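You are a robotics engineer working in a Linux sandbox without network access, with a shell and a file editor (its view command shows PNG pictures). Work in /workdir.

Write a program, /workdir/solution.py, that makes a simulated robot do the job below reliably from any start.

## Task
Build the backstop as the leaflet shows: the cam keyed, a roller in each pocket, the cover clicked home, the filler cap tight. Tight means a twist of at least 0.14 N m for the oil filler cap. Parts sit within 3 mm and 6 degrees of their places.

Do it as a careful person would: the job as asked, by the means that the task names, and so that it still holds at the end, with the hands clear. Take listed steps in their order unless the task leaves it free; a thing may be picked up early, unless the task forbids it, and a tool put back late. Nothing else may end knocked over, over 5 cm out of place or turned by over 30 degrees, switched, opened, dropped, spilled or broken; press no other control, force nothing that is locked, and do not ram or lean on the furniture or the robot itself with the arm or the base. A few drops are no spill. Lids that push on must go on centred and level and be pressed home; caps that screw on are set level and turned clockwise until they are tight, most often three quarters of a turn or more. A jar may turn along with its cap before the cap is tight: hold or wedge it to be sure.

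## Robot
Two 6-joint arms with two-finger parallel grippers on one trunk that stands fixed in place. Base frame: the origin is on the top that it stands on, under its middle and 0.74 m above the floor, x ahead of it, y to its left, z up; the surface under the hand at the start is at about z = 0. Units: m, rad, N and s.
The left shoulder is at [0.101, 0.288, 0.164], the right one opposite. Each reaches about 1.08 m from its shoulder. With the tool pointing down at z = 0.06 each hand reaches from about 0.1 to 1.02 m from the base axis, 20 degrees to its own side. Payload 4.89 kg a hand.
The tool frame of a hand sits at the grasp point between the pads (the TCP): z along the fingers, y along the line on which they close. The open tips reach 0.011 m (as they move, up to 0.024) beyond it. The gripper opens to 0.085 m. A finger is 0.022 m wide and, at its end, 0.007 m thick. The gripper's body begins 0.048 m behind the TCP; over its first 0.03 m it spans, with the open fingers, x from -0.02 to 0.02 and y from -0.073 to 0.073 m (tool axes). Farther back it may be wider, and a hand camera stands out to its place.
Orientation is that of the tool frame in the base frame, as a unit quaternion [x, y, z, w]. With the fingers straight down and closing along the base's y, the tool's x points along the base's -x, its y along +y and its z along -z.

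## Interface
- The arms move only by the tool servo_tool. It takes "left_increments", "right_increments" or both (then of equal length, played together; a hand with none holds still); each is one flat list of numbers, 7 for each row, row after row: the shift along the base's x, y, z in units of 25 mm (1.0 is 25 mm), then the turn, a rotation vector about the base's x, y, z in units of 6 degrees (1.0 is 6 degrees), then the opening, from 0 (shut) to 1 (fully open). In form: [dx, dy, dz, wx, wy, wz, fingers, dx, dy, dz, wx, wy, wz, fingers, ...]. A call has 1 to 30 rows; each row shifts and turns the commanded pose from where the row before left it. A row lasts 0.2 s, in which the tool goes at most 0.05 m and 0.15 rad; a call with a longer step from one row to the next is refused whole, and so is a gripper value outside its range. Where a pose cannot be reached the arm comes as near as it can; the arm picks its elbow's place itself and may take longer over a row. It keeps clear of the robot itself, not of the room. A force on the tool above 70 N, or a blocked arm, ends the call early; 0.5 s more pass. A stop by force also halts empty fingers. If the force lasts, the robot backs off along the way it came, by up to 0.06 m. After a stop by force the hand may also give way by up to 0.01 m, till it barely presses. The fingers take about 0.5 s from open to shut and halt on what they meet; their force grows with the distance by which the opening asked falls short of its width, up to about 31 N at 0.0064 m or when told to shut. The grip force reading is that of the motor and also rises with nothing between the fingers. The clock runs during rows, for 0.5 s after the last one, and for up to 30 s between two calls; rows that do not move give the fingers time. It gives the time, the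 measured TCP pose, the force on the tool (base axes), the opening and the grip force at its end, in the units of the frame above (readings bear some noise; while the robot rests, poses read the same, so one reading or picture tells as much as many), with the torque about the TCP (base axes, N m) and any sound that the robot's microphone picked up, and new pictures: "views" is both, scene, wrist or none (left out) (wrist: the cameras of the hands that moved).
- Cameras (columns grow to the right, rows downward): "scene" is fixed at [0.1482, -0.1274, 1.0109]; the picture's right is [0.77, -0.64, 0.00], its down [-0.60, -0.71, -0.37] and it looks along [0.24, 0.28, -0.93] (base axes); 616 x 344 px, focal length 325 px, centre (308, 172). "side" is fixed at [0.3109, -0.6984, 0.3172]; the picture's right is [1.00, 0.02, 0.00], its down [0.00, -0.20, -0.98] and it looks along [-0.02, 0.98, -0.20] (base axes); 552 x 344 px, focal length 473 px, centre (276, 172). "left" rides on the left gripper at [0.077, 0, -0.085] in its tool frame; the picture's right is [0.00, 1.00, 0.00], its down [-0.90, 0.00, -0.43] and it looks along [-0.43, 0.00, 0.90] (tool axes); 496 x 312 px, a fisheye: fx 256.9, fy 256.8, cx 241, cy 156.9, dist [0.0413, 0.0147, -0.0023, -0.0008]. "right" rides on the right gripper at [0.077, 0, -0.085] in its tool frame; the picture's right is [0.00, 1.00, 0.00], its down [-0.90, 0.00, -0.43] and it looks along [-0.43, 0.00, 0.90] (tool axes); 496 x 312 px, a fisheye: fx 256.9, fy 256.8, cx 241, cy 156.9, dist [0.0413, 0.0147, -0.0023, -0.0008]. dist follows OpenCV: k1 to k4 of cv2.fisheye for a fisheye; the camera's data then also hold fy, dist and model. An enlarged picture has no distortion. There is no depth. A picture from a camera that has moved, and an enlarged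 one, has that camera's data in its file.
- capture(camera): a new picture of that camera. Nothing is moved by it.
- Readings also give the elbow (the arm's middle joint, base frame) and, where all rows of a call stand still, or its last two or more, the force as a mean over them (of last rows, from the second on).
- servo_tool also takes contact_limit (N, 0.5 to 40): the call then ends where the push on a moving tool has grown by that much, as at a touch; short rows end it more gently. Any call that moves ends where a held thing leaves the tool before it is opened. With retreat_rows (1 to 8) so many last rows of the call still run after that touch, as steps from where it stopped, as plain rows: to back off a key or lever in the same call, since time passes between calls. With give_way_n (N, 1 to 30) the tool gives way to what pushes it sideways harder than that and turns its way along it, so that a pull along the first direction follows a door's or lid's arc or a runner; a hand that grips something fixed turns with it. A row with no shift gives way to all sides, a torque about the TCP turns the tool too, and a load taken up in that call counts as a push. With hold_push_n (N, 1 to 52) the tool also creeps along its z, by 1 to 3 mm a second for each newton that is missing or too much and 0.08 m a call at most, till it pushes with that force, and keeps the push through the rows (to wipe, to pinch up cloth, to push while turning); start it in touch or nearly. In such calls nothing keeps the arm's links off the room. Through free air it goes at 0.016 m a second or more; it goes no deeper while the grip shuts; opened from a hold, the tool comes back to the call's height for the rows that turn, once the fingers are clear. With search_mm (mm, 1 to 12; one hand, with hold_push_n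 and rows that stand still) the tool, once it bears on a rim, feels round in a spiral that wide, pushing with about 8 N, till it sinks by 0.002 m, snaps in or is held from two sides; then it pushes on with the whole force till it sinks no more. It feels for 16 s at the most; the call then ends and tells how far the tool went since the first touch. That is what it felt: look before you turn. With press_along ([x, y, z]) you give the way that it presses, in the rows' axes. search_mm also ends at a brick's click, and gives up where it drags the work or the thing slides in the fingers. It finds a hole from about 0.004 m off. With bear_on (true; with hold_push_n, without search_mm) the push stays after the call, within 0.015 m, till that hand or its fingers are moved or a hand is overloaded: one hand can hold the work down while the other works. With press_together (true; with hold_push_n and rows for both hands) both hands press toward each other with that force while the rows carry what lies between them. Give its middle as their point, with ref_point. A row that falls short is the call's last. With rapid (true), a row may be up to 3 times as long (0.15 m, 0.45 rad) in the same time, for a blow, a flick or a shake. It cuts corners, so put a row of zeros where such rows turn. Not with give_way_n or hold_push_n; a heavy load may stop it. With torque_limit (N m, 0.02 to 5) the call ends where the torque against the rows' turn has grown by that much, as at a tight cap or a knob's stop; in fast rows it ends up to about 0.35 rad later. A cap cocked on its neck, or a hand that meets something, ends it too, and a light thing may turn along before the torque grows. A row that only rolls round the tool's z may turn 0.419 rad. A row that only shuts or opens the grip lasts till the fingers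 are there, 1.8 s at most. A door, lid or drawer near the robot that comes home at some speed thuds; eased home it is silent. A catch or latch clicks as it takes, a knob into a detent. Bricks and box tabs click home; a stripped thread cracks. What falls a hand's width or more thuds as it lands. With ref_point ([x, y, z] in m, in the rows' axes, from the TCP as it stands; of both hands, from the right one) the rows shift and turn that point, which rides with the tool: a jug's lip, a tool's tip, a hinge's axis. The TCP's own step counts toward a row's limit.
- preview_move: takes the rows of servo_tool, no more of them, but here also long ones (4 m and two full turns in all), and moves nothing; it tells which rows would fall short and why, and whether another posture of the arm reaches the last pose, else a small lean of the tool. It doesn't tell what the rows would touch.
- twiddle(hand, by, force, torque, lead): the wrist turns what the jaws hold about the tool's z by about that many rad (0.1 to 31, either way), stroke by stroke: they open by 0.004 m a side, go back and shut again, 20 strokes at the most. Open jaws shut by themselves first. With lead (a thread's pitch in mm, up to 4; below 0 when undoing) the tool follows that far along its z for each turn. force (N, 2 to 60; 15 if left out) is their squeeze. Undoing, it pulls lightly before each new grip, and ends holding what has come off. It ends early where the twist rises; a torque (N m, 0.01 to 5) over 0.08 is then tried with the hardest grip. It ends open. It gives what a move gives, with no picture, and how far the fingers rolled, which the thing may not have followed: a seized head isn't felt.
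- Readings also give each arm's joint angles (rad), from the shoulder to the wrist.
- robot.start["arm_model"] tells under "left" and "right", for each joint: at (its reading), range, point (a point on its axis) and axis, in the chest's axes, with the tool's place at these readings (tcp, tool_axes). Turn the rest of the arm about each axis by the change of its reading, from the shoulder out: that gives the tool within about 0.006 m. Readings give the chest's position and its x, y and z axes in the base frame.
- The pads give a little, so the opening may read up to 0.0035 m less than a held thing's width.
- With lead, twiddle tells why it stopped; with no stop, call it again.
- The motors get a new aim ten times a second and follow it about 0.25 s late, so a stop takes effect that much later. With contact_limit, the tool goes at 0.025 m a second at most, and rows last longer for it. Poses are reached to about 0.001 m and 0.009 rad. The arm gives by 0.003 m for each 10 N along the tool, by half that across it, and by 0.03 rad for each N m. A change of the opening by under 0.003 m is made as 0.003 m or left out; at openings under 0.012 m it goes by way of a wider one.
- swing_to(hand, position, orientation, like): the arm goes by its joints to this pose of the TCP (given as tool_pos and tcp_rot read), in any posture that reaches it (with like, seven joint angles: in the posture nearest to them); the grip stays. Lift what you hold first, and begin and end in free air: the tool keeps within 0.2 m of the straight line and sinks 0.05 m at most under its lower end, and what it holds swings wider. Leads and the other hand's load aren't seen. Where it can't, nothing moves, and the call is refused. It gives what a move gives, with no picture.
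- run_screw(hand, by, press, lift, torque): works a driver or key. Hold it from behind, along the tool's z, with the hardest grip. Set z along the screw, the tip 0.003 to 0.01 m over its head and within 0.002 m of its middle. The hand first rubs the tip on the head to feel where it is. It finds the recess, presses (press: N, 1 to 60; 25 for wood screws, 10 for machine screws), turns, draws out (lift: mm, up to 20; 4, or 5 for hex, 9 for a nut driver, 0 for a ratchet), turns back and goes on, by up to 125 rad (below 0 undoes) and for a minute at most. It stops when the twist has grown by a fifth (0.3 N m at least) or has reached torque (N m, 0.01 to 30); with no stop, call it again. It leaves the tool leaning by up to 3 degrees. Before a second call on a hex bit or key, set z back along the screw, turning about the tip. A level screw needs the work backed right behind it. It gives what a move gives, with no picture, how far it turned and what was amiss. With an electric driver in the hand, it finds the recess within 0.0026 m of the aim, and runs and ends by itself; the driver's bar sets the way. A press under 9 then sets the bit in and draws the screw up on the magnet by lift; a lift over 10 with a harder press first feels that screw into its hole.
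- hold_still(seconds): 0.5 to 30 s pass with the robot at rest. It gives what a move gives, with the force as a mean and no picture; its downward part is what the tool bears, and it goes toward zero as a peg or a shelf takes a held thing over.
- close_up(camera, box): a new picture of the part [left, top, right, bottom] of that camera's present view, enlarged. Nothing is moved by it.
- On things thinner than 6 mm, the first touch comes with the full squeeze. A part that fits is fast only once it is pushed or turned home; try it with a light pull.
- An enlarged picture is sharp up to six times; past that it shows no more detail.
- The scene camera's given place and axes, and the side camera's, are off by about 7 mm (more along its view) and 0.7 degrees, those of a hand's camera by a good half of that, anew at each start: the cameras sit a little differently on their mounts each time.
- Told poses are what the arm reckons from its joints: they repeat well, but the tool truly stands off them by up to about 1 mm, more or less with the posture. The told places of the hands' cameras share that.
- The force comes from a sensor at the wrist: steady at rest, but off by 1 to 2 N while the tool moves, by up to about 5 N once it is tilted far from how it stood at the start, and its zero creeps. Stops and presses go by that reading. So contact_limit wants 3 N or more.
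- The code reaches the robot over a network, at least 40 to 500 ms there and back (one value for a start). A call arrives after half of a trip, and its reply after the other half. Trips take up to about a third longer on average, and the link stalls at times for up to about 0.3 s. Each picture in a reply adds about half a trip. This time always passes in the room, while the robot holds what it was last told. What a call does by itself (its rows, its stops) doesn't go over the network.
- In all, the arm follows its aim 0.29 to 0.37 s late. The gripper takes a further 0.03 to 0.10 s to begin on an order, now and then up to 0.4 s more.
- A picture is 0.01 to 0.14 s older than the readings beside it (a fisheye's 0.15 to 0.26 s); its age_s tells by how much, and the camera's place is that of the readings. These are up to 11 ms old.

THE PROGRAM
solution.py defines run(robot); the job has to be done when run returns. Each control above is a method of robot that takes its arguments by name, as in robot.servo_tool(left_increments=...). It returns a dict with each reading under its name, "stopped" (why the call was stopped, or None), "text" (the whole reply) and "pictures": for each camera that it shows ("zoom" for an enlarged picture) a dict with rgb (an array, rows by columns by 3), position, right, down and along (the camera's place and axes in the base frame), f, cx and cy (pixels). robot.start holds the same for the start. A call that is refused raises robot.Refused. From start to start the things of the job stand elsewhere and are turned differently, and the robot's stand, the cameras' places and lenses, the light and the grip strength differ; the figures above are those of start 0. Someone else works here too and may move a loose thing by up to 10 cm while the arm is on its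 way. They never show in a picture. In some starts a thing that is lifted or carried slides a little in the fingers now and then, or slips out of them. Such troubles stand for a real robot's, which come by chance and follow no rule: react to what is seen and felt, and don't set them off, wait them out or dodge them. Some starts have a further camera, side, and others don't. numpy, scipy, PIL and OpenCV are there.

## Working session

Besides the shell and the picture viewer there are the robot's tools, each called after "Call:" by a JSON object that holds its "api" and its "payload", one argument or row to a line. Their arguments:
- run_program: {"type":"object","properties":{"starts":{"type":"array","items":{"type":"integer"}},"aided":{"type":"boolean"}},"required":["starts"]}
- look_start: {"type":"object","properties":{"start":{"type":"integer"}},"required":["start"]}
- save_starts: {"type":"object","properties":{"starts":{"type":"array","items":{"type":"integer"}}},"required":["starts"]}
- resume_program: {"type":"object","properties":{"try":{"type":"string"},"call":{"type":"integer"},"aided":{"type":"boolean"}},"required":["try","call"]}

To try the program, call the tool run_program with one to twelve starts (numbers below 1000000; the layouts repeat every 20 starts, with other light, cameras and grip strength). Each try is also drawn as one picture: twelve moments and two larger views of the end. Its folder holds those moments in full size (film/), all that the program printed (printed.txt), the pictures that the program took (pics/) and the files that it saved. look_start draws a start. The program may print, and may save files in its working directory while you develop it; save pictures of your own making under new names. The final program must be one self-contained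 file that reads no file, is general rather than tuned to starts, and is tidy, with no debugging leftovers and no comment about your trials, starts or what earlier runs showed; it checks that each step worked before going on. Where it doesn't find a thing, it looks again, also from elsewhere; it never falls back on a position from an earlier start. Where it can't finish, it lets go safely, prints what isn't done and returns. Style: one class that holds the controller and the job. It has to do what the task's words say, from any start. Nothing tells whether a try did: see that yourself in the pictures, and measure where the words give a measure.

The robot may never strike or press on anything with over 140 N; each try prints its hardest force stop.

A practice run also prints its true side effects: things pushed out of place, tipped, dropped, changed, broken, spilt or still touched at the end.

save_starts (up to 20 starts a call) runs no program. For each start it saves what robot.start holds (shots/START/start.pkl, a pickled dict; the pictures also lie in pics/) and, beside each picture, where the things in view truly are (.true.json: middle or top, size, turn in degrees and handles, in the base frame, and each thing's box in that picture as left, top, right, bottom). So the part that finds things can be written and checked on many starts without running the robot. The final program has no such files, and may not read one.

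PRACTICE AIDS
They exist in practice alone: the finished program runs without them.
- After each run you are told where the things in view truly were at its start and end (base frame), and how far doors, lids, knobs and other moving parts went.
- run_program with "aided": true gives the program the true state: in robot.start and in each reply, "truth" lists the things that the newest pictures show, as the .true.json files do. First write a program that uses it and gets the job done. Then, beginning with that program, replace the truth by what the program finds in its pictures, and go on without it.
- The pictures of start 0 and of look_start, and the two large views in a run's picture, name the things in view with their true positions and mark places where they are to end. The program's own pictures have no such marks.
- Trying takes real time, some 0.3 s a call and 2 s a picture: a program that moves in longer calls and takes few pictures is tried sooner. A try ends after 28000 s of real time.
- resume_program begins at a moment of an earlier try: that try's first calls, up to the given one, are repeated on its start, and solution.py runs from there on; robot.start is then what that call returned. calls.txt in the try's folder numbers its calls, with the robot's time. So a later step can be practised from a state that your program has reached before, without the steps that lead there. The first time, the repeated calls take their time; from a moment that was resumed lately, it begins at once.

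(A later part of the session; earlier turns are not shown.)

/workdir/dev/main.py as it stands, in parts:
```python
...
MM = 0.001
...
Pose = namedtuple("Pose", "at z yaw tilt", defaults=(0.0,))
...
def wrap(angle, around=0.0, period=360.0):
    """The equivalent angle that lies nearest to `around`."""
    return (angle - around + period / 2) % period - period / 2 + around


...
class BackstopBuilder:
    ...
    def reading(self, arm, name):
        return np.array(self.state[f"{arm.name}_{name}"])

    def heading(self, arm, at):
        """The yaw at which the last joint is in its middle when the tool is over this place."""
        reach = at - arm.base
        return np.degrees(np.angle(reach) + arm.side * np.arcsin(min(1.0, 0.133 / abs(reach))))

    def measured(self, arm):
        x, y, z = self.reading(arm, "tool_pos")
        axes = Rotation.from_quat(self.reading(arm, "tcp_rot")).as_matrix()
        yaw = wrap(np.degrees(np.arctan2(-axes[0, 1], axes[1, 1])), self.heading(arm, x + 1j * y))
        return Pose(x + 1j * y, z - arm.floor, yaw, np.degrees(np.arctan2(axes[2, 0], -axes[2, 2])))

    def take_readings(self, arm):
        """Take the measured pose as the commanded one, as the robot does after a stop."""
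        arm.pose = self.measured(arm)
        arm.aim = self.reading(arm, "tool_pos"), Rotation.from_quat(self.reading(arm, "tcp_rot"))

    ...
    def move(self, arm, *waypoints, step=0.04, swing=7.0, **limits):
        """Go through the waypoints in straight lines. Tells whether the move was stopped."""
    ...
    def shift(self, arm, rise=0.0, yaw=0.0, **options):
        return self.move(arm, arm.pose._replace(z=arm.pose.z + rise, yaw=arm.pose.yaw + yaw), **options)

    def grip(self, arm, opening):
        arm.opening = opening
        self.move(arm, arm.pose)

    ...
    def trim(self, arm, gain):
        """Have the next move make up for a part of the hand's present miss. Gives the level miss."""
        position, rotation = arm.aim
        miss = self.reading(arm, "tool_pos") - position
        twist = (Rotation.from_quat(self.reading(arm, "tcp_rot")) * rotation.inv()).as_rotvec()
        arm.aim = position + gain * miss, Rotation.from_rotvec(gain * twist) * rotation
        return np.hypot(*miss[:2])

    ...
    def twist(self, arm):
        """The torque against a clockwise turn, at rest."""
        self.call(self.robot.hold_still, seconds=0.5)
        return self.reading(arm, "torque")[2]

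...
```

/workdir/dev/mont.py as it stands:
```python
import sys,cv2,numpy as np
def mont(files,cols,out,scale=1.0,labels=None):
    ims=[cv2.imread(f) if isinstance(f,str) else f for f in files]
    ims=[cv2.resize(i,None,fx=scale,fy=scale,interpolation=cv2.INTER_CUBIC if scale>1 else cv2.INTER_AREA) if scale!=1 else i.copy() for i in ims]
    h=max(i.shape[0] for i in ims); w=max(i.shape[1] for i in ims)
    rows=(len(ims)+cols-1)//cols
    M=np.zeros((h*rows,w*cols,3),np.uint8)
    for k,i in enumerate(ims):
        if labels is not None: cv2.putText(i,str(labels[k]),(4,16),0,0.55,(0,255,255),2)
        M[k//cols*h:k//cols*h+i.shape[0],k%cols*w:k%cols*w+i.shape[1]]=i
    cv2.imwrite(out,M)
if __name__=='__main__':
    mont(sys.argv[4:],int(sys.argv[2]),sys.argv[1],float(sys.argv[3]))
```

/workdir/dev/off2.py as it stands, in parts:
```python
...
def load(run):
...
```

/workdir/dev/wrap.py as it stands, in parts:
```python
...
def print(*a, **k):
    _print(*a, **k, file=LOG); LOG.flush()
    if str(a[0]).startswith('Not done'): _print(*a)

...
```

```bash
cd /workdir/dev; sed -n 700,1100p main.py
```

```text
            for _, at, angle in self.matches(view, outline, view.at, half, 0.25 * MM, 0.7, angles):
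                at, angle, share = self.fit(view, outline, at, angle)
                on_mat = self.mat_around(view, at, 10 * MM, 0.025) > 0.45
                in_block = name == "key" and self.matches(view, arc(6.7, 16), at, 3 * MM, 0.25 * MM, 0.5)
                if share > 0.75 and (on_mat or in_block):
                    found.append(part(at, angle, foot=0.0 if on_mat else 4 * MM))
            length = 36 * MM if name == "key" else 25.5 * MM
            found += [part(at, direction, 90.0) for at, size, direction in self.small_things(view, half + 25 * MM)
                      if abs(size - length) < 3.5 * MM]
        return min(found, key=lambda part: abs(part.at - view.at), default=None)

    def inspect(self, arm, name, at):
        """Look at a part from straight above it. Gives the part, or None if it isn't there."""
        part = self.PARTS[name]
        self.make_way(arm, at)
        arm.opening = max(part.width + part.play, 0.06)
        for _ in range(3):
            view = self.look_down(arm, at, max(0.05, part.radius + 0.028))
            self.update_map(view)
            found = self.measure(name, view, 0.025)
            if found is None or abs(found.at - at) < 6 * MM:
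                break
            at = found.at
        return found

    def sees(self, arm, outline, foot, at, slack, angles=(0,)):
        """Whether a part with this outline stands at this height within `slack` of the place."""
        outline = outline + [0, 0, foot]
        view = self.look_down(arm, at, abs(outline[:, 0]).max() + 0.025)
        fits = [self.fit(view, outline, *match[1:])
                for match in self.matches(view, outline, at, 2 * slack, 0.25 * MM, 0.35, angles)[:1]]
        self.note_fits(fits, at)
        return any(share > 0.6 and abs(place - at) < slack for place, _, share in fits)

    def note_fits(self, fits, at):
        pass

    # ------------------------------------------------------------------ handling the parts

    def upright_grasps(self, arm, found):
        """Poses at which to take a standing part, each with the hold that it gives."""
        hold, yaws = self.PARTS[found.name].hold, self.yaws(arm, found.at)
        if found.name == "key":
            yaws = [yaw for yaw in found.angle + 90 * np.arange(-4, 5) if yaws[0] <= yaw <= yaws[-1]]
        if found.name == "cam":
            middle = self.heading(arm, self.housing)
            yaws = [yaw for yaw in yaws if abs(wrap(yaw + self.keyway - found.angle - middle)) < self.YAW_RANGE - 10]
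        return {holding(hold, found.at, found.foot, yaw): hold for yaw in yaws}

    def tipped_grasps(self, arm, found):
        """The same for a tipped part: it is taken across its axis, so that a tilt stands it up."""
        part, grasps = self.PARTS[found.name], {}
        for forward, tilt in product((1, -1), range(-40, 61, 5)):
            yaw = wrap(found.angle + 90 - 90 * forward, self.heading(arm, found.at))
            tip = found.tip * (forward if found.name == "cap" else np.sign(tilt))
            lowest = (24 * MM - 11j * MM * np.sign(tilt)) * turn(tilt)
            offset = 21 * MM * turn(tilt)               # from the part's middle to the TCP: up + i * forward
            offset += max(0.0, lowest.real + MM - part.width / 2 - offset.real)
            if tip and -40 <= tilt - tip <= 60:
                upright = offset / turn(tip)
                pose = Pose(found.at + offset.imag * turn(yaw), part.width / 2 + offset.real, yaw, tilt)
                grasps[pose] = Hold(-upright.imag, part.middle + upright.real, tilt - tip)
        return grasps

    def pick(self, arm, found):
        """Take a part from above and lift it. Tells whether it is in the hand."""
        part = self.PARTS[found.name]
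        grasps = (self.tipped_grasps if found.tip else self.upright_grasps)(arm, found)
        room = self.room(found.at, (part.middle if found.tip else part.radius) + 3 * MM)
        above, goal = self.choose(arm, [[pose._replace(z=pose.z + 0.025), pose] for pose in grasps],
                                  part.width + part.play, 0.01, room)
        self.forget(found.name, found.at)
        arm.opening = part.width + part.play
        self.approach(arm, above)
        if self.lower(arm, goal.z, 6) < goal.z + 1.5 * MM:
            self.grip(arm, 0.0)
            if self.holds(arm, part.width):
                pose, hold = self.measured(arm), grasps[goal]
                hold = Hold(hold.ahead + ((goal.at - pose.at) / turn(pose.yaw)).real, hold.below + pose.z - goal.z, hold.tilt)
                arm.load = SimpleNamespace(name=found.name, width=part.width, radius=part.radius, hold=hold,
                                           angle=found.angle - pose.yaw)
                self.note_grasp(arm)
            else:
                self.grip(arm, part.width + part.play)
        self.shift(arm, rise=0.03, step=0.01)
        return arm.load is not None

    def note_grasp(self, arm):
        pass

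    def let_go(self, arm, play):
        width, arm.load = arm.load.width, None
        self.grip(arm, width + play)
        self.shift(arm, rise=0.03, step=0.01)

    def put_down(self, arm):
        """Stand the held part on a bare spot of the mat near by, to be taken afresh from there."""
        load, room = arm.load, self.room()
        places, space = self.places()[::12, ::12], room[::12, ::12] - load.radius
        spots = (space > 0.03) & (abs(places - arm.base) > 0.28) & (abs(places.imag) < 0.4) & (places.real > 0.12)
        order = np.argsort((abs(places - arm.pose.at) - 2 * np.minimum(space, 0.06))[spots])
        for at in places[spots][order][:40]:
            options = [[holding(load.hold, at, foot, yaw) for foot in (0.02, 0)] for yaw in self.yaws(arm, at, 20)]
            options = [poses for poses in options if self.clearance(arm, poses[1], load.width, room) > 0.008]
            with suppress(self.OutOfReach):
                above, goal = self.choose(arm, options, load.width, 0.025, room)
                self.make_way(arm, at)
                self.travel(arm, above)
                self.lower(arm, goal.z - 6 * MM, 4)
                self.let_go(arm, 12 * MM)
                self.sightings.append(SimpleNamespace(name=load.name, at=at, share=2.0))
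                return
        raise RuntimeError(f"there is no room to put the {load.name} down")

    def fetch(self, name):
        """Find a part and pick it up; a tipped one is stood up first. Gives the arm that holds it."""
        for at in islice(self.search(name), 40):
            for arm in self.arms_for(at):
                with suppress(self.OutOfReach):
                    found = self.inspect(arm, name, at)
                    if found and self.pick(arm, found):
                        if not found.tip:
                            return arm
                        self.put_down(arm)
                    break
        raise RuntimeError(f"no {name} was found within reach")

    def insert(self, arm, at, yaw, start, seat, slack, force):
        """Bring the held part over its place and lower its foot from `start` to `seat`, feeling round
        where it bears more than `slack` too early. Tells whether it got there."""
        above, goal = (holding(arm.load.hold, at, foot, yaw) for foot in (start, seat))
        for aside in (0, *(0.9 * MM * turn(yaw + np.array([0, 180, 90, 270])))):
            self.approach(arm, above._replace(at=above.at + aside))
            self.note_carry(arm)
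            if self.lower(arm, goal.z, force) < goal.z + slack:
                return True
            self.move(arm, arm.pose._replace(z=above.z), step=0.01)
        return False

    def note_carry(self, arm):
        pass

    def press(self, arm, at, yaw, top, force, opening=0.0):
        """Press with the fingertips on something whose top should be at this height. Gives how much
        higher it is."""
        level = top + self.finger_reach(opening)
        self.travel(arm, Pose(at, level + 0.025, yaw))
        self.grip(arm, opening)
        height = self.lower(arm, level - force / self.STIFFNESS - 2 * MM, force)
        self.shift(arm, rise=0.025, step=0.01)
        return height - level

    # ------------------------------------------------------------------ the job

    def get_bearings(self):
        for arm in self.arms:
            self.move(arm, arm.pose._replace(z=max(arm.pose.z, 0.36)))
        for arm in sorted(self.arms, key=lambda arm: -arm.side * arm.pose.at.imag):
            self.park(arm)
        views = self.survey()
        for arm in self.arms:
            chroma = np.concatenate([view.chroma[::8, ::8].ravel() for view in views if view.arm is arm])
            green = chroma[(chroma.real > 0.04) & (chroma.imag > 0.04)]
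            arm.mat = complex(np.median(green.real), np.median(green.imag))
        found = [(share, at) for view in views for share, at, _ in self.matches(view, self.HOUSING, view.at, 0.2, MM, 0.6)
                 if self.mat_around(view, at, 25 * MM, 0.045) < 0.3 < self.mat_around(view, at, 0.095, 0.0)]
        if not found:
            raise RuntimeError("the housing wasn't found")
        self.housing = max(found, key=lambda match: match[0])[1]
        self.map_bench(views)
        from_above = [view for arm in self.arms[::-1] for view in self.calibrate(arm)[::3]]
        self.housing = np.mean([arm.housing for arm in self.arms])
        self.keyway = self.find_keyway(from_above)
        self.map_bench(views)
        for view in views:
            self.spot(view)

    def map_bench(self, views):
        """Map the bare mat. Where it ends ahead, the leaflet's slope begins."""
        mat = np.any([self.update_map(view) for view in views], axis=0)
        mat = ndimage.binary_opening(mat, np.ones((7, 7))) | (abs(self.places() - self.housing) < 0.07)
        ends = np.where(mat, self.places().real, -1).max(axis=0)
        self.leaflet = ndimage.minimum_filter1d(np.where(ends > 0.35, ends, 0.6), 15)

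    def install(self, name, put_in, secure, *where):
        """Fetch a part, put it in and make sure of it. One that won't go in is taken afresh."""
        for _ in range(6):
            with suppress(self.Dropped):
                arm = self.fetch(name)
                put_in(arm, *where)
                if arm.load:
                    self.put_down(arm)
            self.make_way(self.at_work, self.housing)
            if secure(self.at_work, *where):
                return
        raise RuntimeError(f"the {name} didn't go in")

    def put_cam(self, arm):
        yaw = wrap(self.keyway - arm.load.angle, self.heading(arm, self.housing))
        if self.insert(arm, arm.housing, yaw, 60 * MM, 16 * MM, 8 * MM, 8):
            self.let_go(arm, 7 * MM)

    def secure_cam(self, arm):
        return self.sees(arm, self.CAM, 18 * MM, arm.housing, 2 * MM, self.keyway + np.arange(-6, 7))

    def key_yaw(self, arm):
        """The yaw nearest to the present one at which the fingers close across the keyway."""
        middle = self.heading(arm, self.housing)
        yaws = [yaw for yaw in wrap(self.keyway + np.array([0, 180]), middle) if abs(yaw - middle) < self.YAW_RANGE]
        return min(yaws, key=lambda yaw: abs(yaw - arm.pose.yaw))

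    def put_key(self, arm):
        seat = arm.housing + self.KEY_SEAT * turn(self.keyway)
        if self.insert(arm, seat, self.key_yaw(arm), 60 * MM, 31 * MM, 10 * MM, 5):
            self.let_go(arm, 6 * MM)

    def secure_key(self, arm):
        self.stack = 60 * MM
        beside = arm.housing + (self.KEY_SEAT + 9 * MM) * turn(self.keyway)     # so as to miss the shaft
        return any(abs(self.press(arm, beside, self.key_yaw(arm), 59.7 * MM, force)) < 2 * MM for force in (12, 25))

    def put_roller(self, arm, pocket):
        seat = arm.housing + self.ROLLER_SEAT * turn(self.keyway + pocket)
        inward = np.angle(arm.housing - seat, deg=True)
        for skew in sorted(range(-20, 21, 5), key=abs):
            yaw = wrap(inward + skew, self.heading(arm, self.housing))
            foot = (25.4 + 0.08 * abs(skew)) * MM
            if self.reachable(arm, [holding(arm.load.hold, seat, z, yaw) for z in (0.06, foot)]):
                if self.insert(arm, seat, yaw, 50 * MM, foot, 2.5 * MM, 5):
                    self.let_go(arm, 4 * MM)
                return

    def secure_roller(self, arm, pocket):
        seat = arm.housing + self.ROLLER_SEAT * turn(self.keyway + pocket)
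        return self.sees(arm, self.ROLLER_TOP, 18.5 * MM, seat, 3 * MM)

    def free_yaw(self, arm):
        return np.clip(arm.pose.yaw, *self.yaws(arm, self.housing)[[0, -1]])

    def put_cover(self, arm):
        if self.insert(arm, arm.housing, self.free_yaw(arm), 63 * MM, 45.3 * MM, 4 * MM, 10):
            self.let_go(arm, 10 * MM)

    def secure_cover(self, arm):
        self.stack = 73 * MM
        return self.sees(arm, self.COVER, 45.5 * MM, arm.housing, 3 * MM) and self.click_home(arm, 0.0)

    def click_home(self, arm, opening):
        """Press on the cover's hub till its catch is heard."""
        for force in (38, 40, 40):
            if not self.latched:
                self.press(arm, arm.housing, self.free_yaw(arm), 71.3 * MM, force, opening)
        return self.latched

    def twist(self, arm):
        """The torque against a clockwise turn, at rest."""
        self.call(self.robot.hold_still, seconds=0.5)
        return self.reading(arm, "torque")[2]

    def screw(self, arm):
        """Give the cap three quarters of a turn under a light push. Tells whether it was braked."""
        self.shift(arm, rise=-7 / self.STIFFNESS)
        return self.shift(arm, yaw=-270, swing=9.1, torque_limit=0.07)

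    def put_cap(self, arm):
        if self.insert(arm, arm.housing, self.heading(arm, self.housing) + 135, 77 * MM, 65 * MM, 5.5 * MM, 4):
            self.screw(arm)
            self.let_go(arm, 10 * MM)

    def secure_cap(self, arm):
        """Screw the cap in, stroke by stroke, and try its twist once it is braked. The firm push of
        that trial keeps the cover from turning along."""
        self.stack = 93 * MM
        view = self.look_down(arm, arm.housing, 0.04)
        if np.mean(self.sample(view, view.chroma.real, arm.housing + 12 * MM * turn(np.arange(36) * 10), 0.09) < -0.3) < 0.8:
            return False
        width, start = self.PARTS["cap"].width, Pose(arm.housing, 102 * MM, self.heading(arm, self.housing) + 135)
        self.travel(arm, start._replace(z=0.125))
        braked = tight = False
        for _ in range(12):
            arm.opening = width + 10 * MM
            self.move(arm, *[start._replace(z=start.z + 6 * MM)] * 2, swing=22)
            for rise in (3 * MM, 0):
                self.trim(arm, 0.7)
                self.move(arm, *[start._replace(z=start.z + rise)] * 2)
            zero = np.mean([self.twist(arm) for _ in range(3)])
            self.grip(arm, width + 2 * MM)
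            self.grip(arm, 0.0)
            if braked:
                self.shift(arm, rise=-17 / self.STIFFNESS)
                twists = []
                for _ in range(7):
                    self.shift(arm, yaw=-4.0, swing=1.5)
                    twists.append(self.twist(arm) - zero)
                braked, tight = False, np.mean(twists[-4:]) > 0.2
                self.note_twists(arm, twists)
            else:
                braked = self.screw(arm) or self.twist(arm) - zero > 0.11
            self.grip(arm, width + 10 * MM)
            self.move(arm, arm.pose._replace(z=start.z + 6 * MM))
            if tight:
                break
        if not self.click_home(arm, width + 10 * MM):
            raise RuntimeError("the cover has come off its catch")
        if not tight or self.press(arm, arm.housing, self.free_yaw(arm), 86.8 * MM, 6) > 2 * MM:
            raise RuntimeError("the cap won't screw home")
        return True

    def note_twists(self, arm, twists):
        pass

    def withdraw(self):
        """Put down whatever is held and take the hands clear."""
        for arm in sorted(self.arms, key=lambda arm: arm is not self.at_work):
            with suppress(RuntimeError, self.robot.Refused):
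                if arm.load:
                    self.put_down(arm)
            with suppress(RuntimeError, self.robot.Refused):
                if not arm.load:
                    self.grip(arm, max(arm.opening, 0.04))
                self.park(arm, arm.stowed)

    def run(self):
        steps = [("cam", self.put_cam, self.secure_cam), ("key", self.put_key, self.secure_key),
                 *(("roller", self.put_roller, self.secure_roller, pocket) for pocket in self.POCKETS),
                 ("cover", self.put_cover, self.secure_cover), ("cap", self.put_cap, self.secure_cap)]
        try:
            self.get_bearings()
            while steps:
                self.install(*steps[0])
                del steps[0]
        except (RuntimeError, self.robot.Refused) as error:
            print(f"Not done: {', '.join(step[0] for step in steps)} ({error}).")
        self.withdraw()


def run(robot):
    BackstopBuilder(robot).run()
```

```bash
cd /workdir/dev; cat wrap.py; cat mk.sh; cat res.py; cat off2.py; cat tr.py; ls /workdir /workdir/tries 2>/dev/null | head -80
```

```text
import pickle, time, traceback, zlib, base64
RESUME = None
def SCRIPT(b): b.run()
np.set_printoptions(precision=2, suppress=True, linewidth=200)
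_print = print
LOG = open('log.txt', 'w'); TRACE = open('trace.txt', 'w')
def print(*a, **k):
    _print(*a, **k, file=LOG); LOG.flush()
    if str(a[0]).startswith('Not done'): _print(*a)

class Spy:
    def __init__(s, robot):
        s.r = robot; s.start = robot.start; s.Refused = robot.Refused; s.n = 0; s.truth = None; s.last = 'left'
    def __getattr__(s, name):
        f = getattr(s.r, name)
        def call(**k):
            s.n += 1
            o = f(**k)
            if name not in ('preview_move', 'close_up', 'capture'):
                for h in ('left', 'right'):
                    if h + '_increments' in k or (name != 'servo_tool' and h == s.last):
                        s.last = h; a = [x for x in s.b.arms if x.name == h][0]
                        rot = (Rotation.from_quat(o[h + '_tcp_rot']) * a.aim[1].inv()).as_rotvec(degrees=True)
                        _print(s.n, f"{o['clock']:.1f}", name[:5], h[0], len(k.get(h + '_increments', [])) // 7, {x: y for x, y in k.items() if 'incr' not in x}, 'aim', a.aim[0] * 1000, round(a.pose.yaw, 1), round(a.pose.tilt, 1),
                               'err', (np.array(o[h + '_tool_pos']) - a.aim[0]) * 1000, rot, 'F', o[h + '_ft_force'], 'T', o[h + '_torque'], 'o', o[h + '_opening'], 'STOP' if o['stopped'] else '', file=TRACE); TRACE.flush()
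            if o.get('truth'): s.truth = o['truth']
            if o.get('stopped') and 'as much as was asked' not in o['stopped']: print(f"   [{s.n}] {o.get('clock')} STOP {name}: {str(o['stopped'])[:90]}")
            for line in o['text'].split('\n'):
                if 'heard' in line: print(f"   [{s.n}] {line[:150]}")
            if name == 'preview_move' and 'fall short' in o['text']: print(f"   [{s.n}] preview: {o['text'][:160]!r}")
            return o
        return call

def c(z): return f"({z.real*1000:.1f},{z.imag*1000:.1f})"

class Debug(BackstopBuilder):
    views = []; tag = ''
    def say(s, *a): print(f"[{s.robot.n}] t={s.state['clock']:.0f}", *a)
    def make_view(s, arm, shot, tool, at):
        v = BackstopBuilder.make_view(arm, shot, tool, at)
        s.views.append(dict(shot, hand=arm.name, tool_pos=tool, at=at, mount=arm.mount.copy(), floor=arm.floor, mat=arm.mat, tag=s.tag, n=s.robot.n,
                            housing=arm.housing, hold=arm.load and tuple(arm.load.hold), pose=tuple(s.measured(arm)), keyway=s.keyway, truth=s.robot.truth, opening=float(s.reading(arm, 'opening'))))
        return v
    def calibrate(s, arm):
        s.tag = 'housing'; m = arm.mount.copy(); v = super().calibrate(arm)
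        s.say('calib', arm.name, (arm.mount - m) * 1000, c(arm.housing), round(arm.floor * 1000, 2)); return v
    def wide_look(s, *a):
        s.tag = 'survey'; return super().wide_look(*a)
    def get_bearings(s):
        super().get_bearings(); s.say('keyway', round(s.keyway, 2), [(x.name, c(x.at), round(float(x.share), 2)) for x in s.sightings if x.share > .5])
    def inspect(s, arm, name, at):
        s.tag = name; f = super().inspect(arm, name, at); s.tag = name + '_after'
        s.say('inspect', arm.name, name, c(at), '->', f and (c(f.at), round(float(f.angle), 1), f.tip, f.foot)); return f
    def pick(s, arm, found):
        r = super().pick(arm, found); s.say('pick', found.name, r, 'yaw', round(arm.pose.yaw), 'tilt', round(arm.pose.tilt), 'open', s.reading(arm, 'opening')); return r
    def put_down(s, arm):
        h = arm.load.hold; super().put_down(arm); s.say('put_down', c(s.sightings[-1].at), 'yaw', round(arm.pose.yaw), 'tilt', round(arm.pose.tilt), 'foot', round((arm.pose.z - 0.03 - h.below) * 1000, 1))
    def press(s, arm, *a):
        r = super().press(arm, *a); s.say('press', round(a[2] * 1000, 1), a[3], 'proud', round(r * 1000, 1)); return r
    def note_fits(s, fits, at): s.say('sees', [(c(p - at), round(float(a), 1), round(float(sh), 2)) for p, a, sh in fits])
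    def note_twists(s, arm, t): s.say('twists', np.round(t, 2), s.reading(arm, 'ft_force'))
    def screw(s, arm):
        p = s.measured(arm); r = super().screw(arm); q = s.measured(arm); s.say('screw', r, round(p.z * 1000, 1), round((p.z - q.z) * 1000, 1), round(p.yaw - arm.pose.yaw), s.reading(arm, 'torque')[2]); return r
    def move(s, arm, *a, **k):
        try: return super().move(arm, *a, **k)
        except s.Dropped: s.say('DROPPED at', c(s.measured(arm).at), round(s.measured(arm).z * 1000)); raise
    def insert(s, arm, *a, **k):
        r = super().insert(arm, *a, **k); s.say('insert', r, 'foot', round((s.measured(arm).z - arm.load.hold.below) * 1000, 1), 'open', s.reading(arm, 'opening'), 'F', s.reading(arm, 'ft_force')); return r
    def install(s, name, *a):
        s.checkpoint()
        s.say('install', name); return super().install(name, *a)
    def checkpoint(s):
        d = {k: v for k, v in s.__dict__.items() if k not in ('robot', 'state', 'at_work')}
        d['arms'] = [SimpleNamespace(**dict(vars(a), pose=tuple(a.pose), lens=dict(a.lens, rgb=np.zeros_like(a.lens['rgb'])))) for a in s.arms]
        try: pickle.dump(d, open(f'state_{s.robot.n}.pkl', 'wb'))
        except Exception as e: print('no checkpoint', e)
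    def snap(s, arm, tag):
        old, s.tag = s.tag, tag; p = s.measured(arm)
        s.picture(arm, p.at + arm.load.hold.ahead * turn(p.yaw), p.z - arm.load.hold.below + 0.02, 0.045); s.tag = old

def run(robot):
    spy = Spy(robot)
    if RESUME:
        b = Debug.__new__(Debug); b.robot = spy; b.state = robot.start; b.__dict__.update(pickle.loads(zlib.decompress(base64.b64decode(RESUME)))); spy.n = RESUME_N
        for a in b.arms: a.pose = Pose(*a.pose)
        b.at_work = b.arms[0]; b.latched = getattr(b, 'latched', False)
    else:
        b = Debug(spy)
    spy.b = b
    try:
        SCRIPT(b)
    except Exception:
        print(traceback.format_exc()); _print(traceback.format_exc()[-90:])
    finally:
        b.say('end'); pickle.dump(dict(views=b.views), open('data.pkl', 'wb'))
#!/bin/bash
cd /workdir; cat dev/main.py ${1:-dev/wrap.py} > solution.py; python -m py_compile solution.py && echo built
"""res.py run call 'code' : build solution.py that resumes from the state saved at that call"""
import sys,zlib,base64,textwrap
run,n,code=sys.argv[1:4]
blob=base64.b64encode(zlib.compress(open(f'/workdir/runs/{run}/state_{n}.pkl','rb').read())).decode()
if code.endswith('.py'): code=open(code).read()
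else: code='def SCRIPT(b):\n'+textwrap.indent(code,'    ')
open('/workdir/solution.py','w').write(open('/workdir/dev/main.py').read()+open('/workdir/dev/wrap.py').read()+f'\nRESUME={blob!r}\nRESUME_N={n}\n'+code+'\n')
print('built',len(blob))
"""load debug-run views"""
import sys,pickle,glob,time; sys.path.insert(0,'/workdir/dev')
from main import *
from mont import mont
np.set_printoptions(precision=2,suppress=True,linewidth=200)
def load(run):
    run=run if run.startswith('/') else '/workdir/runs/'+run
    d=pickle.load(open(run+'/data.pkl','rb')); s=int(run.split('start')[-1])%20
    st=pickle.load(open(f'/workdir/shots/{s}/start.pkl','rb'))
    b=BackstopBuilder(SimpleNamespace(start=st)); A={a.name:a for a in b.arms}; views=[]
    for v in d['views']:
        a=A[v['hand']]
        if v['housing'] is not None: a.mount,a.floor,a.housing,a.mat=v['mount'],v['floor'],v['housing'],v['mat']; b.housing=v['housing']; b.keyway=v['keyway']
        w=b.make_view(a,v,np.array(v['tool_pos']),v['at']); w.tag=v['tag']; w.rgb=v['rgb']; w.raw=v; w.n=v['n']; views.append(w)
    return b,views
def bgr(v): return cv2.cvtColor(v.rgb,cv2.COLOR_RGB2BGR)
def draw(b,v,outline,at,angle=0,im=None,col=(0,0,255)):
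    im=bgr(v) if im is None else im
    for p in b.project(v,xyz(at+outline[:,0]*turn(angle),outline[:,2])): cv2.circle(im,tuple(np.rint(p*8).astype(int)),8,col,-1,shift=3)
    return im
import re,numpy as np,glob
def load(f):
    R=[]
    for l in open(f):
        v=[np.array(x.replace(',',' ').split(),float) for x in re.findall(r'\[([^\]]*)\]',l)]
        w=l.split(); m=re.search(r'\] (\S+) (\S+) err',l)
        R.append(dict(n=int(w[0]),t=float(w[1]),kind=w[2],h=w[3],rows=int(w[4]),opt=re.search(r'\{.*\}',l).group(),aim=v[-5],err=v[-4],rot=v[-3],F=v[-2],T=v[-1],yaw=float(m[1]),tilt=float(m[2]),stop='STOP' in l,o=float(l.split(' o ')[1].split()[0])))
    return R
def line(r): return f"{r['n']} {r['kind'][0]}{r['h']}{r['rows']} {re.sub('[^a-z0-9. ]','',r['opt'])[:1]}{re.sub('[^0-9. ]','',r['opt'])} z{r['aim'][2]+r['err'][2]:.1f} y{r['yaw']:.0f} e{np.round(r['err'],1)} F{r['F']} T{r['T']} o{r['o']*1000:.1f}"+(' STOP' if r['stop'] else '')
if __name__=='__main__':
    import sys
    for r in load(f'/workdir/runs/{sys.argv[1]}/trace.txt'):
        if int(sys.argv[2])<=r['n']<=int(sys.argv[3]): print(re.sub(' +',' ',line(r)))
/workdir:
__pycache__
dev
pics
runs
shots
solution.py
start0
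```

```bash
cd /workdir; ls runs | tail -30; ls runs/030_start239; grep -v preview runs/030_start239/log.txt | tail -40; cat dev/x3.py; ls pics | head; ls start0 start0/pics
```

```text
020_start43
021_start21
021_start22
021_start43
022_start21
023_start204
023_start205
023_start206
023_start210
023_start211
023_start212
023_start213
023_start214
023_start215
023_start216
024_start204
024_start211
024_start213
025_start215
026_start215
027_start215
028_start215
029_start215
030_start211
030_start213
030_start228
030_start229
030_start237
030_start238
030_start239
calls.txt
data.pkl
film
film.png
log.txt
pics
printed.txt
solution.py
state_111.pkl
state_147.pkl
state_177.pkl
state_201.pkl
state_231.pkl
state_263.pkl
state_296.pkl
state_329.pkl
state_82.pkl
trace.txt
[239] t=382 inspect right roller (419.0,-116.0) -> ('(418.5,-114.9)', -0.0, 0.0, 0.0)
[248] t=396 pick roller True yaw -76 tilt 30 open 0.012
[256] t=409 insert True foot 25.5 open 0.012 F [0.  0.6 2. ]
[263] t=416 sees [('(0.1,0.4)', 7.5, 1.0)]
[263] t=416 install roller
[269] t=423 inspect right roller (162.0,-165.0) -> ('(161.1,-164.9)', 0.0, 0.0, 0.0)
[281] t=438 pick roller True yaw -16 tilt 30 open 0.012
[289] t=452 insert True foot 25.3 open 0.012 F [-0.6  1.4  0.9]
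[296] t=460 sees [('(-0.1,-0.5)', -6.6, 1.0)]
[296] t=460 install cover
[303] t=473 inspect left cover (288.0,247.0) -> ('(288.5,245.7)', 0.0, 0.0, 0.0)
[310] t=484 pick cover True yaw -5 tilt 0 open 0.0528
[317] t=496 insert True foot 45.6 open 0.0528 F [-0.1  0.1 -0.3]
[324] t=503 sees [('(-0.2,-0.1)', -0.0, 0.71)]
   [328] heard: snap
[329] t=514 press 71.3 38 proud -0.1
[329] t=514 install cap
[334] t=520 inspect left cap (487.4,208.1) -> ('(488.7,204.3)', 0.0, 0.0, 0.0)
[342] t=532 pick cap True yaw -6 tilt 0 open 0.0292
[347] t=543 insert True foot 68.7 open 0.0292 F [-0.3  0.3  0.4]
[349] t=555 screw False 104.3 1.2 270 0.07
[369] t=599 screw False 101.9 1.3 270 0.05
[382] t=624 screw False 102.2 1.3 270 0.05
   [395] 648.4 STOP servo_tool: stopped in row 30 (left hand): the torque grew by the amount asked; the commanded pose is 
[395] t=648 screw True 102.1 1.5 249 -0.11
[420] t=683 twists [0.17 0.17 0.17 0.13 0.18 0.14 0.16] [-3.2 -1.4 13.4]
   [432] 697.6 STOP servo_tool: stopped in row 2 (left hand): the torque grew by the amount asked; the commanded pose is n
[432] t=698 screw True 102.0 0.1 1 -0.21
[457] t=730 twists [0.26 0.18 0.16 0.19 0.19 0.19 0.17] [-3.8 -1.5 13.3]
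   [469] 744.5 STOP servo_tool: stopped in row 2 (left hand): the torque grew by the amount asked; the commanded pose is n
[469] t=744 screw True 101.8 0.0 1 -0.2
[494] t=777 twists [0.16 0.18 0.16 0.16 0.17 0.22 0.2 ] [-2.8 -0.4 13.2]
   [506] 791.8 STOP servo_tool: stopped in row 2 (left hand): the torque grew by the amount asked; the commanded pose is n
[506] t=792 screw True 101.8 0.0 1 -0.2
[531] t=824 twists [0.17 0.17 0.16 0.14 0.16 0.14 0.15] [-3.1 -0.8 13. ]
   [543] 838.6 STOP servo_tool: stopped in row 2 (left hand): the torque grew by the amount asked; the commanded pose is n
[543] t=839 screw True 102.7 0.1 1 -0.19
[568] t=870 twists [0.2  0.17 0.17 0.18 0.17 0.18 0.17] [-3.  -0.9 13.4]
Not done: cap (the cap won't screw home).
[574] t=881 end
def SCRIPT(b):
    arm = b.arms[0]; b.take_readings(arm); arm.opening = 0.039; b.stack = 0.093
    def f(tag):
        print(tag, round(b.measured(arm).z * 1000, 1), b.reading(arm, 'ft_force'), b.reading(arm, 'opening'))
    def direct():
        b.grip(arm, 0.037); b.move(arm, arm.pose._replace(z=0.105)); b.lower(arm, 0.075, 38); f('direct'); b.move(arm, arm.pose._replace(z=0.105))
    def test(up):
        b.grip(arm, 0.066); b.move(arm, arm.pose._replace(z=0.078), step=0.01); b.grip(arm, 0.0); f('hub')
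        for k in range(2):
            b.shift(arm, rise=1.6 * MM); f('pull')
        if b.reading(arm, 'ft_force')[2] < -4:
            b.grip(arm, 0.066); b.shift(arm, rise=0.03); return True
        b.shift(arm, rise=up); b.lower(arm, 0.077, 8); f('set'); b.grip(arm, 0.066); b.move(arm, arm.pose._replace(z=0.105))
    b.grip(arm, 0.0)
    for up in (0.002, 0.04, 0.002):
        direct()
        if test(up): break
start0:
pics

start0/pics:
000_left.json
000_left.png
000_right.json
000_right.png
000_scene.json
000_scene.png
000_side.json
000_side.png
```

```bash
cd /workdir/dev; python - <<'E'
from off2 import *
b,views=load('030_start239')
for t in views[-1].raw['truth']: print(t)
E
python tr.py 030_start239 383 422; sed -n 393,397p ../runs/030_start239/calls.txt | cut -c1-200
```

```text
{'name': 'star cam', 'centre': [0.39, 0.095, 0.035], 'size': [0.069, 0.067, 0.034], 'yaw': -90.0, 'tilt': 0, 'foot_top_z': [0.018, 0.052]}
{'name': 'black shaft key', 'centre': [0.378, 0.095, 0.042], 'size': [0.008, 0.008, 0.036], 'yaw': -90.0, 'tilt': 0, 'foot_top_z': [0.024, 0.06]}
{'name': 'clutch roller', 'centre': [0.398, 0.068, 0.031], 'size': [0.012, 0.012, 0.026], 'yaw': 48.0, 'tilt': 0, 'foot_top_z': [0.018, 0.044]}
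{'name': 'clutch roller', 'centre': [0.419, 0.094, 0.031], 'size': [0.012, 0.012, 0.026], 'yaw': 145.0, 'tilt': 0, 'foot_top_z': [0.018, 0.044]}
{'name': 'clutch roller', 'centre': [0.366, 0.079, 0.031], 'size': [0.012, 0.012, 0.026], 'yaw': 174.0, 'tilt': 0, 'foot_top_z': [0.018, 0.044]}
{'name': 'clutch roller', 'centre': [0.4, 0.122, 0.031], 'size': [0.012, 0.012, 0.026], 'yaw': 136.0, 'tilt': 0, 'foot_top_z': [0.018, 0.044]}
{'name': 'clutch roller', 'centre': [0.367, 0.112, 0.031], 'size': [0.012, 0.012, 0.026], 'yaw': 129.0, 'tilt': 0, 'foot_top_z': [0.018, 0.044]}
{'name': 'backstop cover', 'centre': [0.39, 0.095, 0.058], 'size': [0.084, 0.084, 0.027], 'yaw': 84.0, 'tilt': 0, 'foot_top_z': [0.045, 0.072]}
{'name': 'oil filler cap', 'centre': [0.39, 0.095, 0.079], 'size': [0.03, 0.03, 0.023], 'yaw': -24.0, 'tilt': 0, 'foot_top_z': [0.068, 0.091]}
{'name': 'backstop leaflet', 'centre': [0.656, 0.126, 0.133], 'size': [0.42, 0.193, 0.265], 'yaw': -91.0, 'tilt': 0, 'foot_top_z': [0.0, 0.265]}
383 hl0 s 0.5 z101.1 y-163 e[0.4 0.1 1.5] F[-1.9 1.5 5.7] T[-0.1 0.05 0.05] o28.8
384 sl1 z101.0 y-163 e[0.2 0.1 1.4] F[0.1 0.1 0.2] T[0. 0.01 0.02] o38.8
385 sl1 z107.9 y-163 e[ 0. 0.2 -0.3] F[ 0. 0.4 -0.1] T[-0.06 0. 0.03] o38.8
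386 sl14 z107.9 y107 e[ 0.4 0.1 -0.3] F[0. 0.4 0.3] T[-0.06 0.01 0.01] o38.8
387 sl2 z105.6 y107 e[ 0.2 -0.1 0.4] F[-0.3 0.2 0.3] T[-0.01 -0.05 0.03] o38.8
388 sl2 z102.0 y107 e[-1. -0.1 -0.2] F[-0.2 0.1 0.9] T[ 0. -0.04 0.02] o38.8
389 hl0 s 0.5 z102.0 y107 e[-1. -0.2 -0.2] F[0. 0.5 0.6] T[-0.05 -0.02 0.02] o38.8
390 hl0 s 0.5 z102.0 y107 e[-1. -0.2 -0.2] F[0.2 0.3 0.8] T[-0.04 0.02 0.02] o38.8
391 hl0 s 0.5 z102.0 y107 e[-1. -0.2 -0.2] F[0.1 0.7 0.4] T[-0.09 0. 0.02] o38.8
392 sl1 z102.0 y107 e[-1. -0.2 -0.2] F[0.1 0.1 0.5] T[0. 0.01 0.02] o30.8
393 sl1 z102.3 y107 e[-0.2 -0.2 0.1] F[2.3 1.4 1.2] T[-0.05 0. 0.03] o28.8
394 sl1 z102.2 y107 e[-0.2 -0.2 2.6] F[-1.1 1.7 8.7] T[-0.01 0.06 0.04] o28.8
395 sl30 t 0.07 z100.8 y-163 e[0. 0.1 1.2] F[0.7 0.9 0.8] T[-0.03 -0.05 -0.11] o28.8 STOP
396 sl1 z100.7 y-142 e[ 0. 0. -0.1] F[-0.3 0.6 0.6] T[-0.06 -0.05 0.01] o38.8
397 sl1 z108.1 y-142 e[ 0. -0.4 -0.1] F[0. 0.4 0.3] T[-0.05 0. 0.01] o38.8
398 sl13 z108.5 y107 e[ 0.1 -0.4 0.3] F[-0.1 0.2 0.5] T[-0.02 -0.01 0.02] o38.8
399 sl2 z105.0 y107 e[ 0. 0.1 -0.2] F[ 0. -0.1 0.5] T[0.02 0. 0.02] o38.8
400 sl2 z101.8 y107 e[ 0. 0. -0.4] F[0. 0.2 0.4] T[-0.02 -0.03 0.02] o38.8
401 hl0 s 0.5 z101.9 y107 e[ 0. -0.1 -0.3] F[0.2 0. 0.4] T[0.01 0.01 0.01] o38.8
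402 hl0 s 0.5 z101.8 y107 e[ 0. -0.1 -0.4] F[-0.2 0.1 0.4] T[-0.01 -0.03 0.02] o38.8
403 hl0 s 0.5 z101.8 y107 e[ 0. -0.1 -0.4] F[0.2 0.3 0.4] T[-0.04 0. 0.02] o38.8
404 sl1 z101.8 y107 e[ 0. -0.1 -0.4] F[0.2 0.1 0.3] T[-0.01 0.02 0.02] o30.8
405 sl1 z102.0 y107 e[-0. -0.1 -0.2] F[-0.4 0.3 1. ] T[-0.05 0.02 0.01] o29.2
406 sl1 z101.9 y107 e[-0. -0.1 6. ] F[-3.9 2.4 16.5] T[0.03 0.11 0.01] o29.2
407 sl3 z101.9 y103 e[-0. -0.1 6. ] F[-4.4 3. 16.4] T[-0.06 0.08 0.2 ] o29.2
408 hl0 s 0.5 z101.9 y103 e[-0. -0.1 6. ] F[-4.3 2.9 16.4] T[-0.06 0.09 0.19] o29.2
409 sl3 z101.9 y99 e[-0. -0.1 6. ] F[-4.6 2.8 16.5] T[0.01 0.03 0.2 ] o29.2
410 hl0 s 0.5 z101.9 y99 e[-0. -0.1 6. ] F[-5. 2.9 16.7] T[-0.02 -0.01 0.19] o29.2
411 sl3 z101.8 y95 e[-0. -0.1 5.9] F[-4.3 2.4 16.2] T[0.04 0.09 0.22] o29.2
412 hl0 s 0.5 z101.8 y95 e[-0. -0.1 5.9] F[-4. 2.6 16.2] T[0.01 0.12 0.19] o29.2
413 sl3 z101.7 y91 e[ 0. -0.3 5.8] F[-4.2 2.1 15.6] T[-0.02 0.08 0.23] o29.2
414 hl0 s 0.5 z101.7 y91 e[-0. -0.4 5.8] F[-4.6 1.5 16.1] T[ 0.1 -0.01 0.15] o28.8
415 sl3 z101.6 y87 e[-0.2 -0.5 5.7] F[-4. -0.4 15.8] T[-0.09 0.07 0.26] o28.8
416 hl0 s 0.5 z101.5 y87 e[-0. -0.5 5.6] F[-3.7 -0.8 15.9] T[-0.06 0.14 0.2 ] o28.8
417 sl3 z101.4 y83 e[-0.2 -0.4 5.5] F[-4.1 -1.1 15.8] T[0.01 0.11 0.22] o28.8
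418 hl0 s 0.5 z101.4 y83 e[-0.2 -0.4 5.5] F[-3.8 -1.1 15.3] T[-0.01 0.12 0.16] o28.8
419 sl3 z101.2 y79 e[-0.2 -0.6 5.3] F[-3.6 -1.1 14.2] T[-0.04 0.16 0.31] o28.4
420 hl0 s 0.5 z101.2 y79 e[-0.2 -0.6 5.3] F[-3.2 -1.4 13.4] T[0.01 0.11 0.18] o28.4
421 sl1 z101.1 y79 e[-0.2 -0.6 5.2] F[-0.3 0. 0.5] T[-0.01 -0.05 0.02] o39.6
422 sl1 z108.2 y79 e[-0.2 0.3 -0. ] F[0. 0.4 0. ] T[-0.06 -0.02 0.01] o39.6
393 640.7 s servo_tool
394 641.8 s servo_tool
395 648.4 s servo_tool
396 649.9 s servo_tool
397 651.0 s servo_tool
```

```bash
cd /workdir/dev; cat > x4.py <<'E'
def SCRIPT(b):
    arm = b.arms[0]; b.take_readings(arm); b.stack = 0.093; b.latched = True
    width = 0.029; arm.opening = 0.0
    start = Pose(arm.housing, 102 * MM, b.heading(arm, b.housing) + 135)
    def truth(tag):
        T = b.robot.capture(camera='left')['truth']
        g = {t['name']: t for t in T}
        cap, cov = g.get('oil filler cap'), g.get('backstop cover')
        print(tag, 'hand', round(b.measured(arm).yaw), round(b.measured(arm).z * 1000, 1), 'cap', cap and (cap['yaw'], cap['foot_top_z'], cap['tilt']), 'cover', cov and (cov['yaw'], cov['foot_top_z']),
              'rel', cap and cov and wrap(cap['yaw'] - cov['yaw']), 'T', b.reading(arm, 'torque')[2], 'F', b.reading(arm, 'ft_force'), 'o', b.reading(arm, 'opening'))
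    def regrip():
        b.grip(arm, width + 10 * MM)
        b.move(arm, arm.pose._replace(z=start.z + 6 * MM))
        b.move(arm, *[start._replace(z=start.z + 6 * MM)] * 2, swing=22)
        for rise in (3 * MM, 0):
            b.trim(arm, 0.7)
            b.move(arm, *[start._replace(z=start.z + rise)] * 2)
        print('zero', np.mean([b.twist(arm) for _ in range(4)])); truth('open')
        b.grip(arm, width + 2 * MM); b.grip(arm, 0.0); truth('shut')
    truth('start')
    for push in (0, 6, 17, 30):
        regrip()
        if push: b.shift(arm, rise=-push / b.STIFFNESS)
        for k in range(8):
            b.shift(arm, yaw=-4.0, swing=1.5); t0 = b.reading(arm, 'torque')[2]
            t = [b.twist(arm) for _ in range(3)]
            truth(f'push {push} {t0} {np.mean(t):.3f}')
    b.grip(arm, width + 10 * MM); b.shift(arm, rise=0.03); truth('end')
E
python res.py 030_start239 329 x4.py
```

```text
built 9940
```

Call:
{"api": "resume_program", "payload": {
  "try": "030_start239",
  "call": 395,
  "aided": true
}}

```text
start 239: the program ran to its end; ended at 892 s after 219 calls; force stops 0; side effects: none; picture: runs/031_start239/film.png
truly, at the start (base frame, m): star cam middle [0.225, -0.059, 0.017], turned 135.0 degrees; black shaft key middle [0.43, 0.215, 0.022], turned -90.0 degrees; clutch roller middle [0.495, 0.089, 0.013], turned -34.0 degrees; clutch roller middle [0.464, 0.079, 0.013], turned -28.0 degrees; clutch roller middle [0.228, 0.174, 0.013], turned 143.0 degrees; clutch roller middle [0.419, -0.115, 0.013], turned 171.0 degrees; clutch roller middle [0.161, -0.165, 0.013], turned 146.0 degrees; backstop cover middle [0.288, 0.246, 0.014], turned 84.0 degrees; oil filler cap middle [0.489, 0.204, 0.012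], turned 134.0 degrees; wire brush middle [0.66, 0.495, 0.02], turned -110.0 degrees; backstop leaflet middle [0.656, 0.126, 0.133], turned -91.0 degrees; masking tape middle [0.64, -0.305, 0.013], turned -90.0 degrees
truly, at the end (base frame, m): star cam middle [0.39, 0.095, 0.035], turned -90.0 degrees; black shaft key middle [0.378, 0.095, 0.042], turned -90.0 degrees; clutch roller middle [0.398, 0.068, 0.031], turned 48.0 degrees; clutch roller middle [0.419, 0.094, 0.031], turned 145.0 degrees; clutch roller middle [0.366, 0.079, 0.031], turned 174.0 degrees; clutch roller middle [0.4, 0.122, 0.031], turned 136.0 degrees; clutch roller middle [0.367, 0.112, 0.031], turned 129.0 degrees; backstop cover middle [0.39, 0.095, 0.058], turned 38.0 degrees; oil filler cap middle [0.39, 0.095, 0.075], turned -158.0 degrees; backstop leaflet middle [0.656, 0.126, 0.133], turned -91.0 degrees
```

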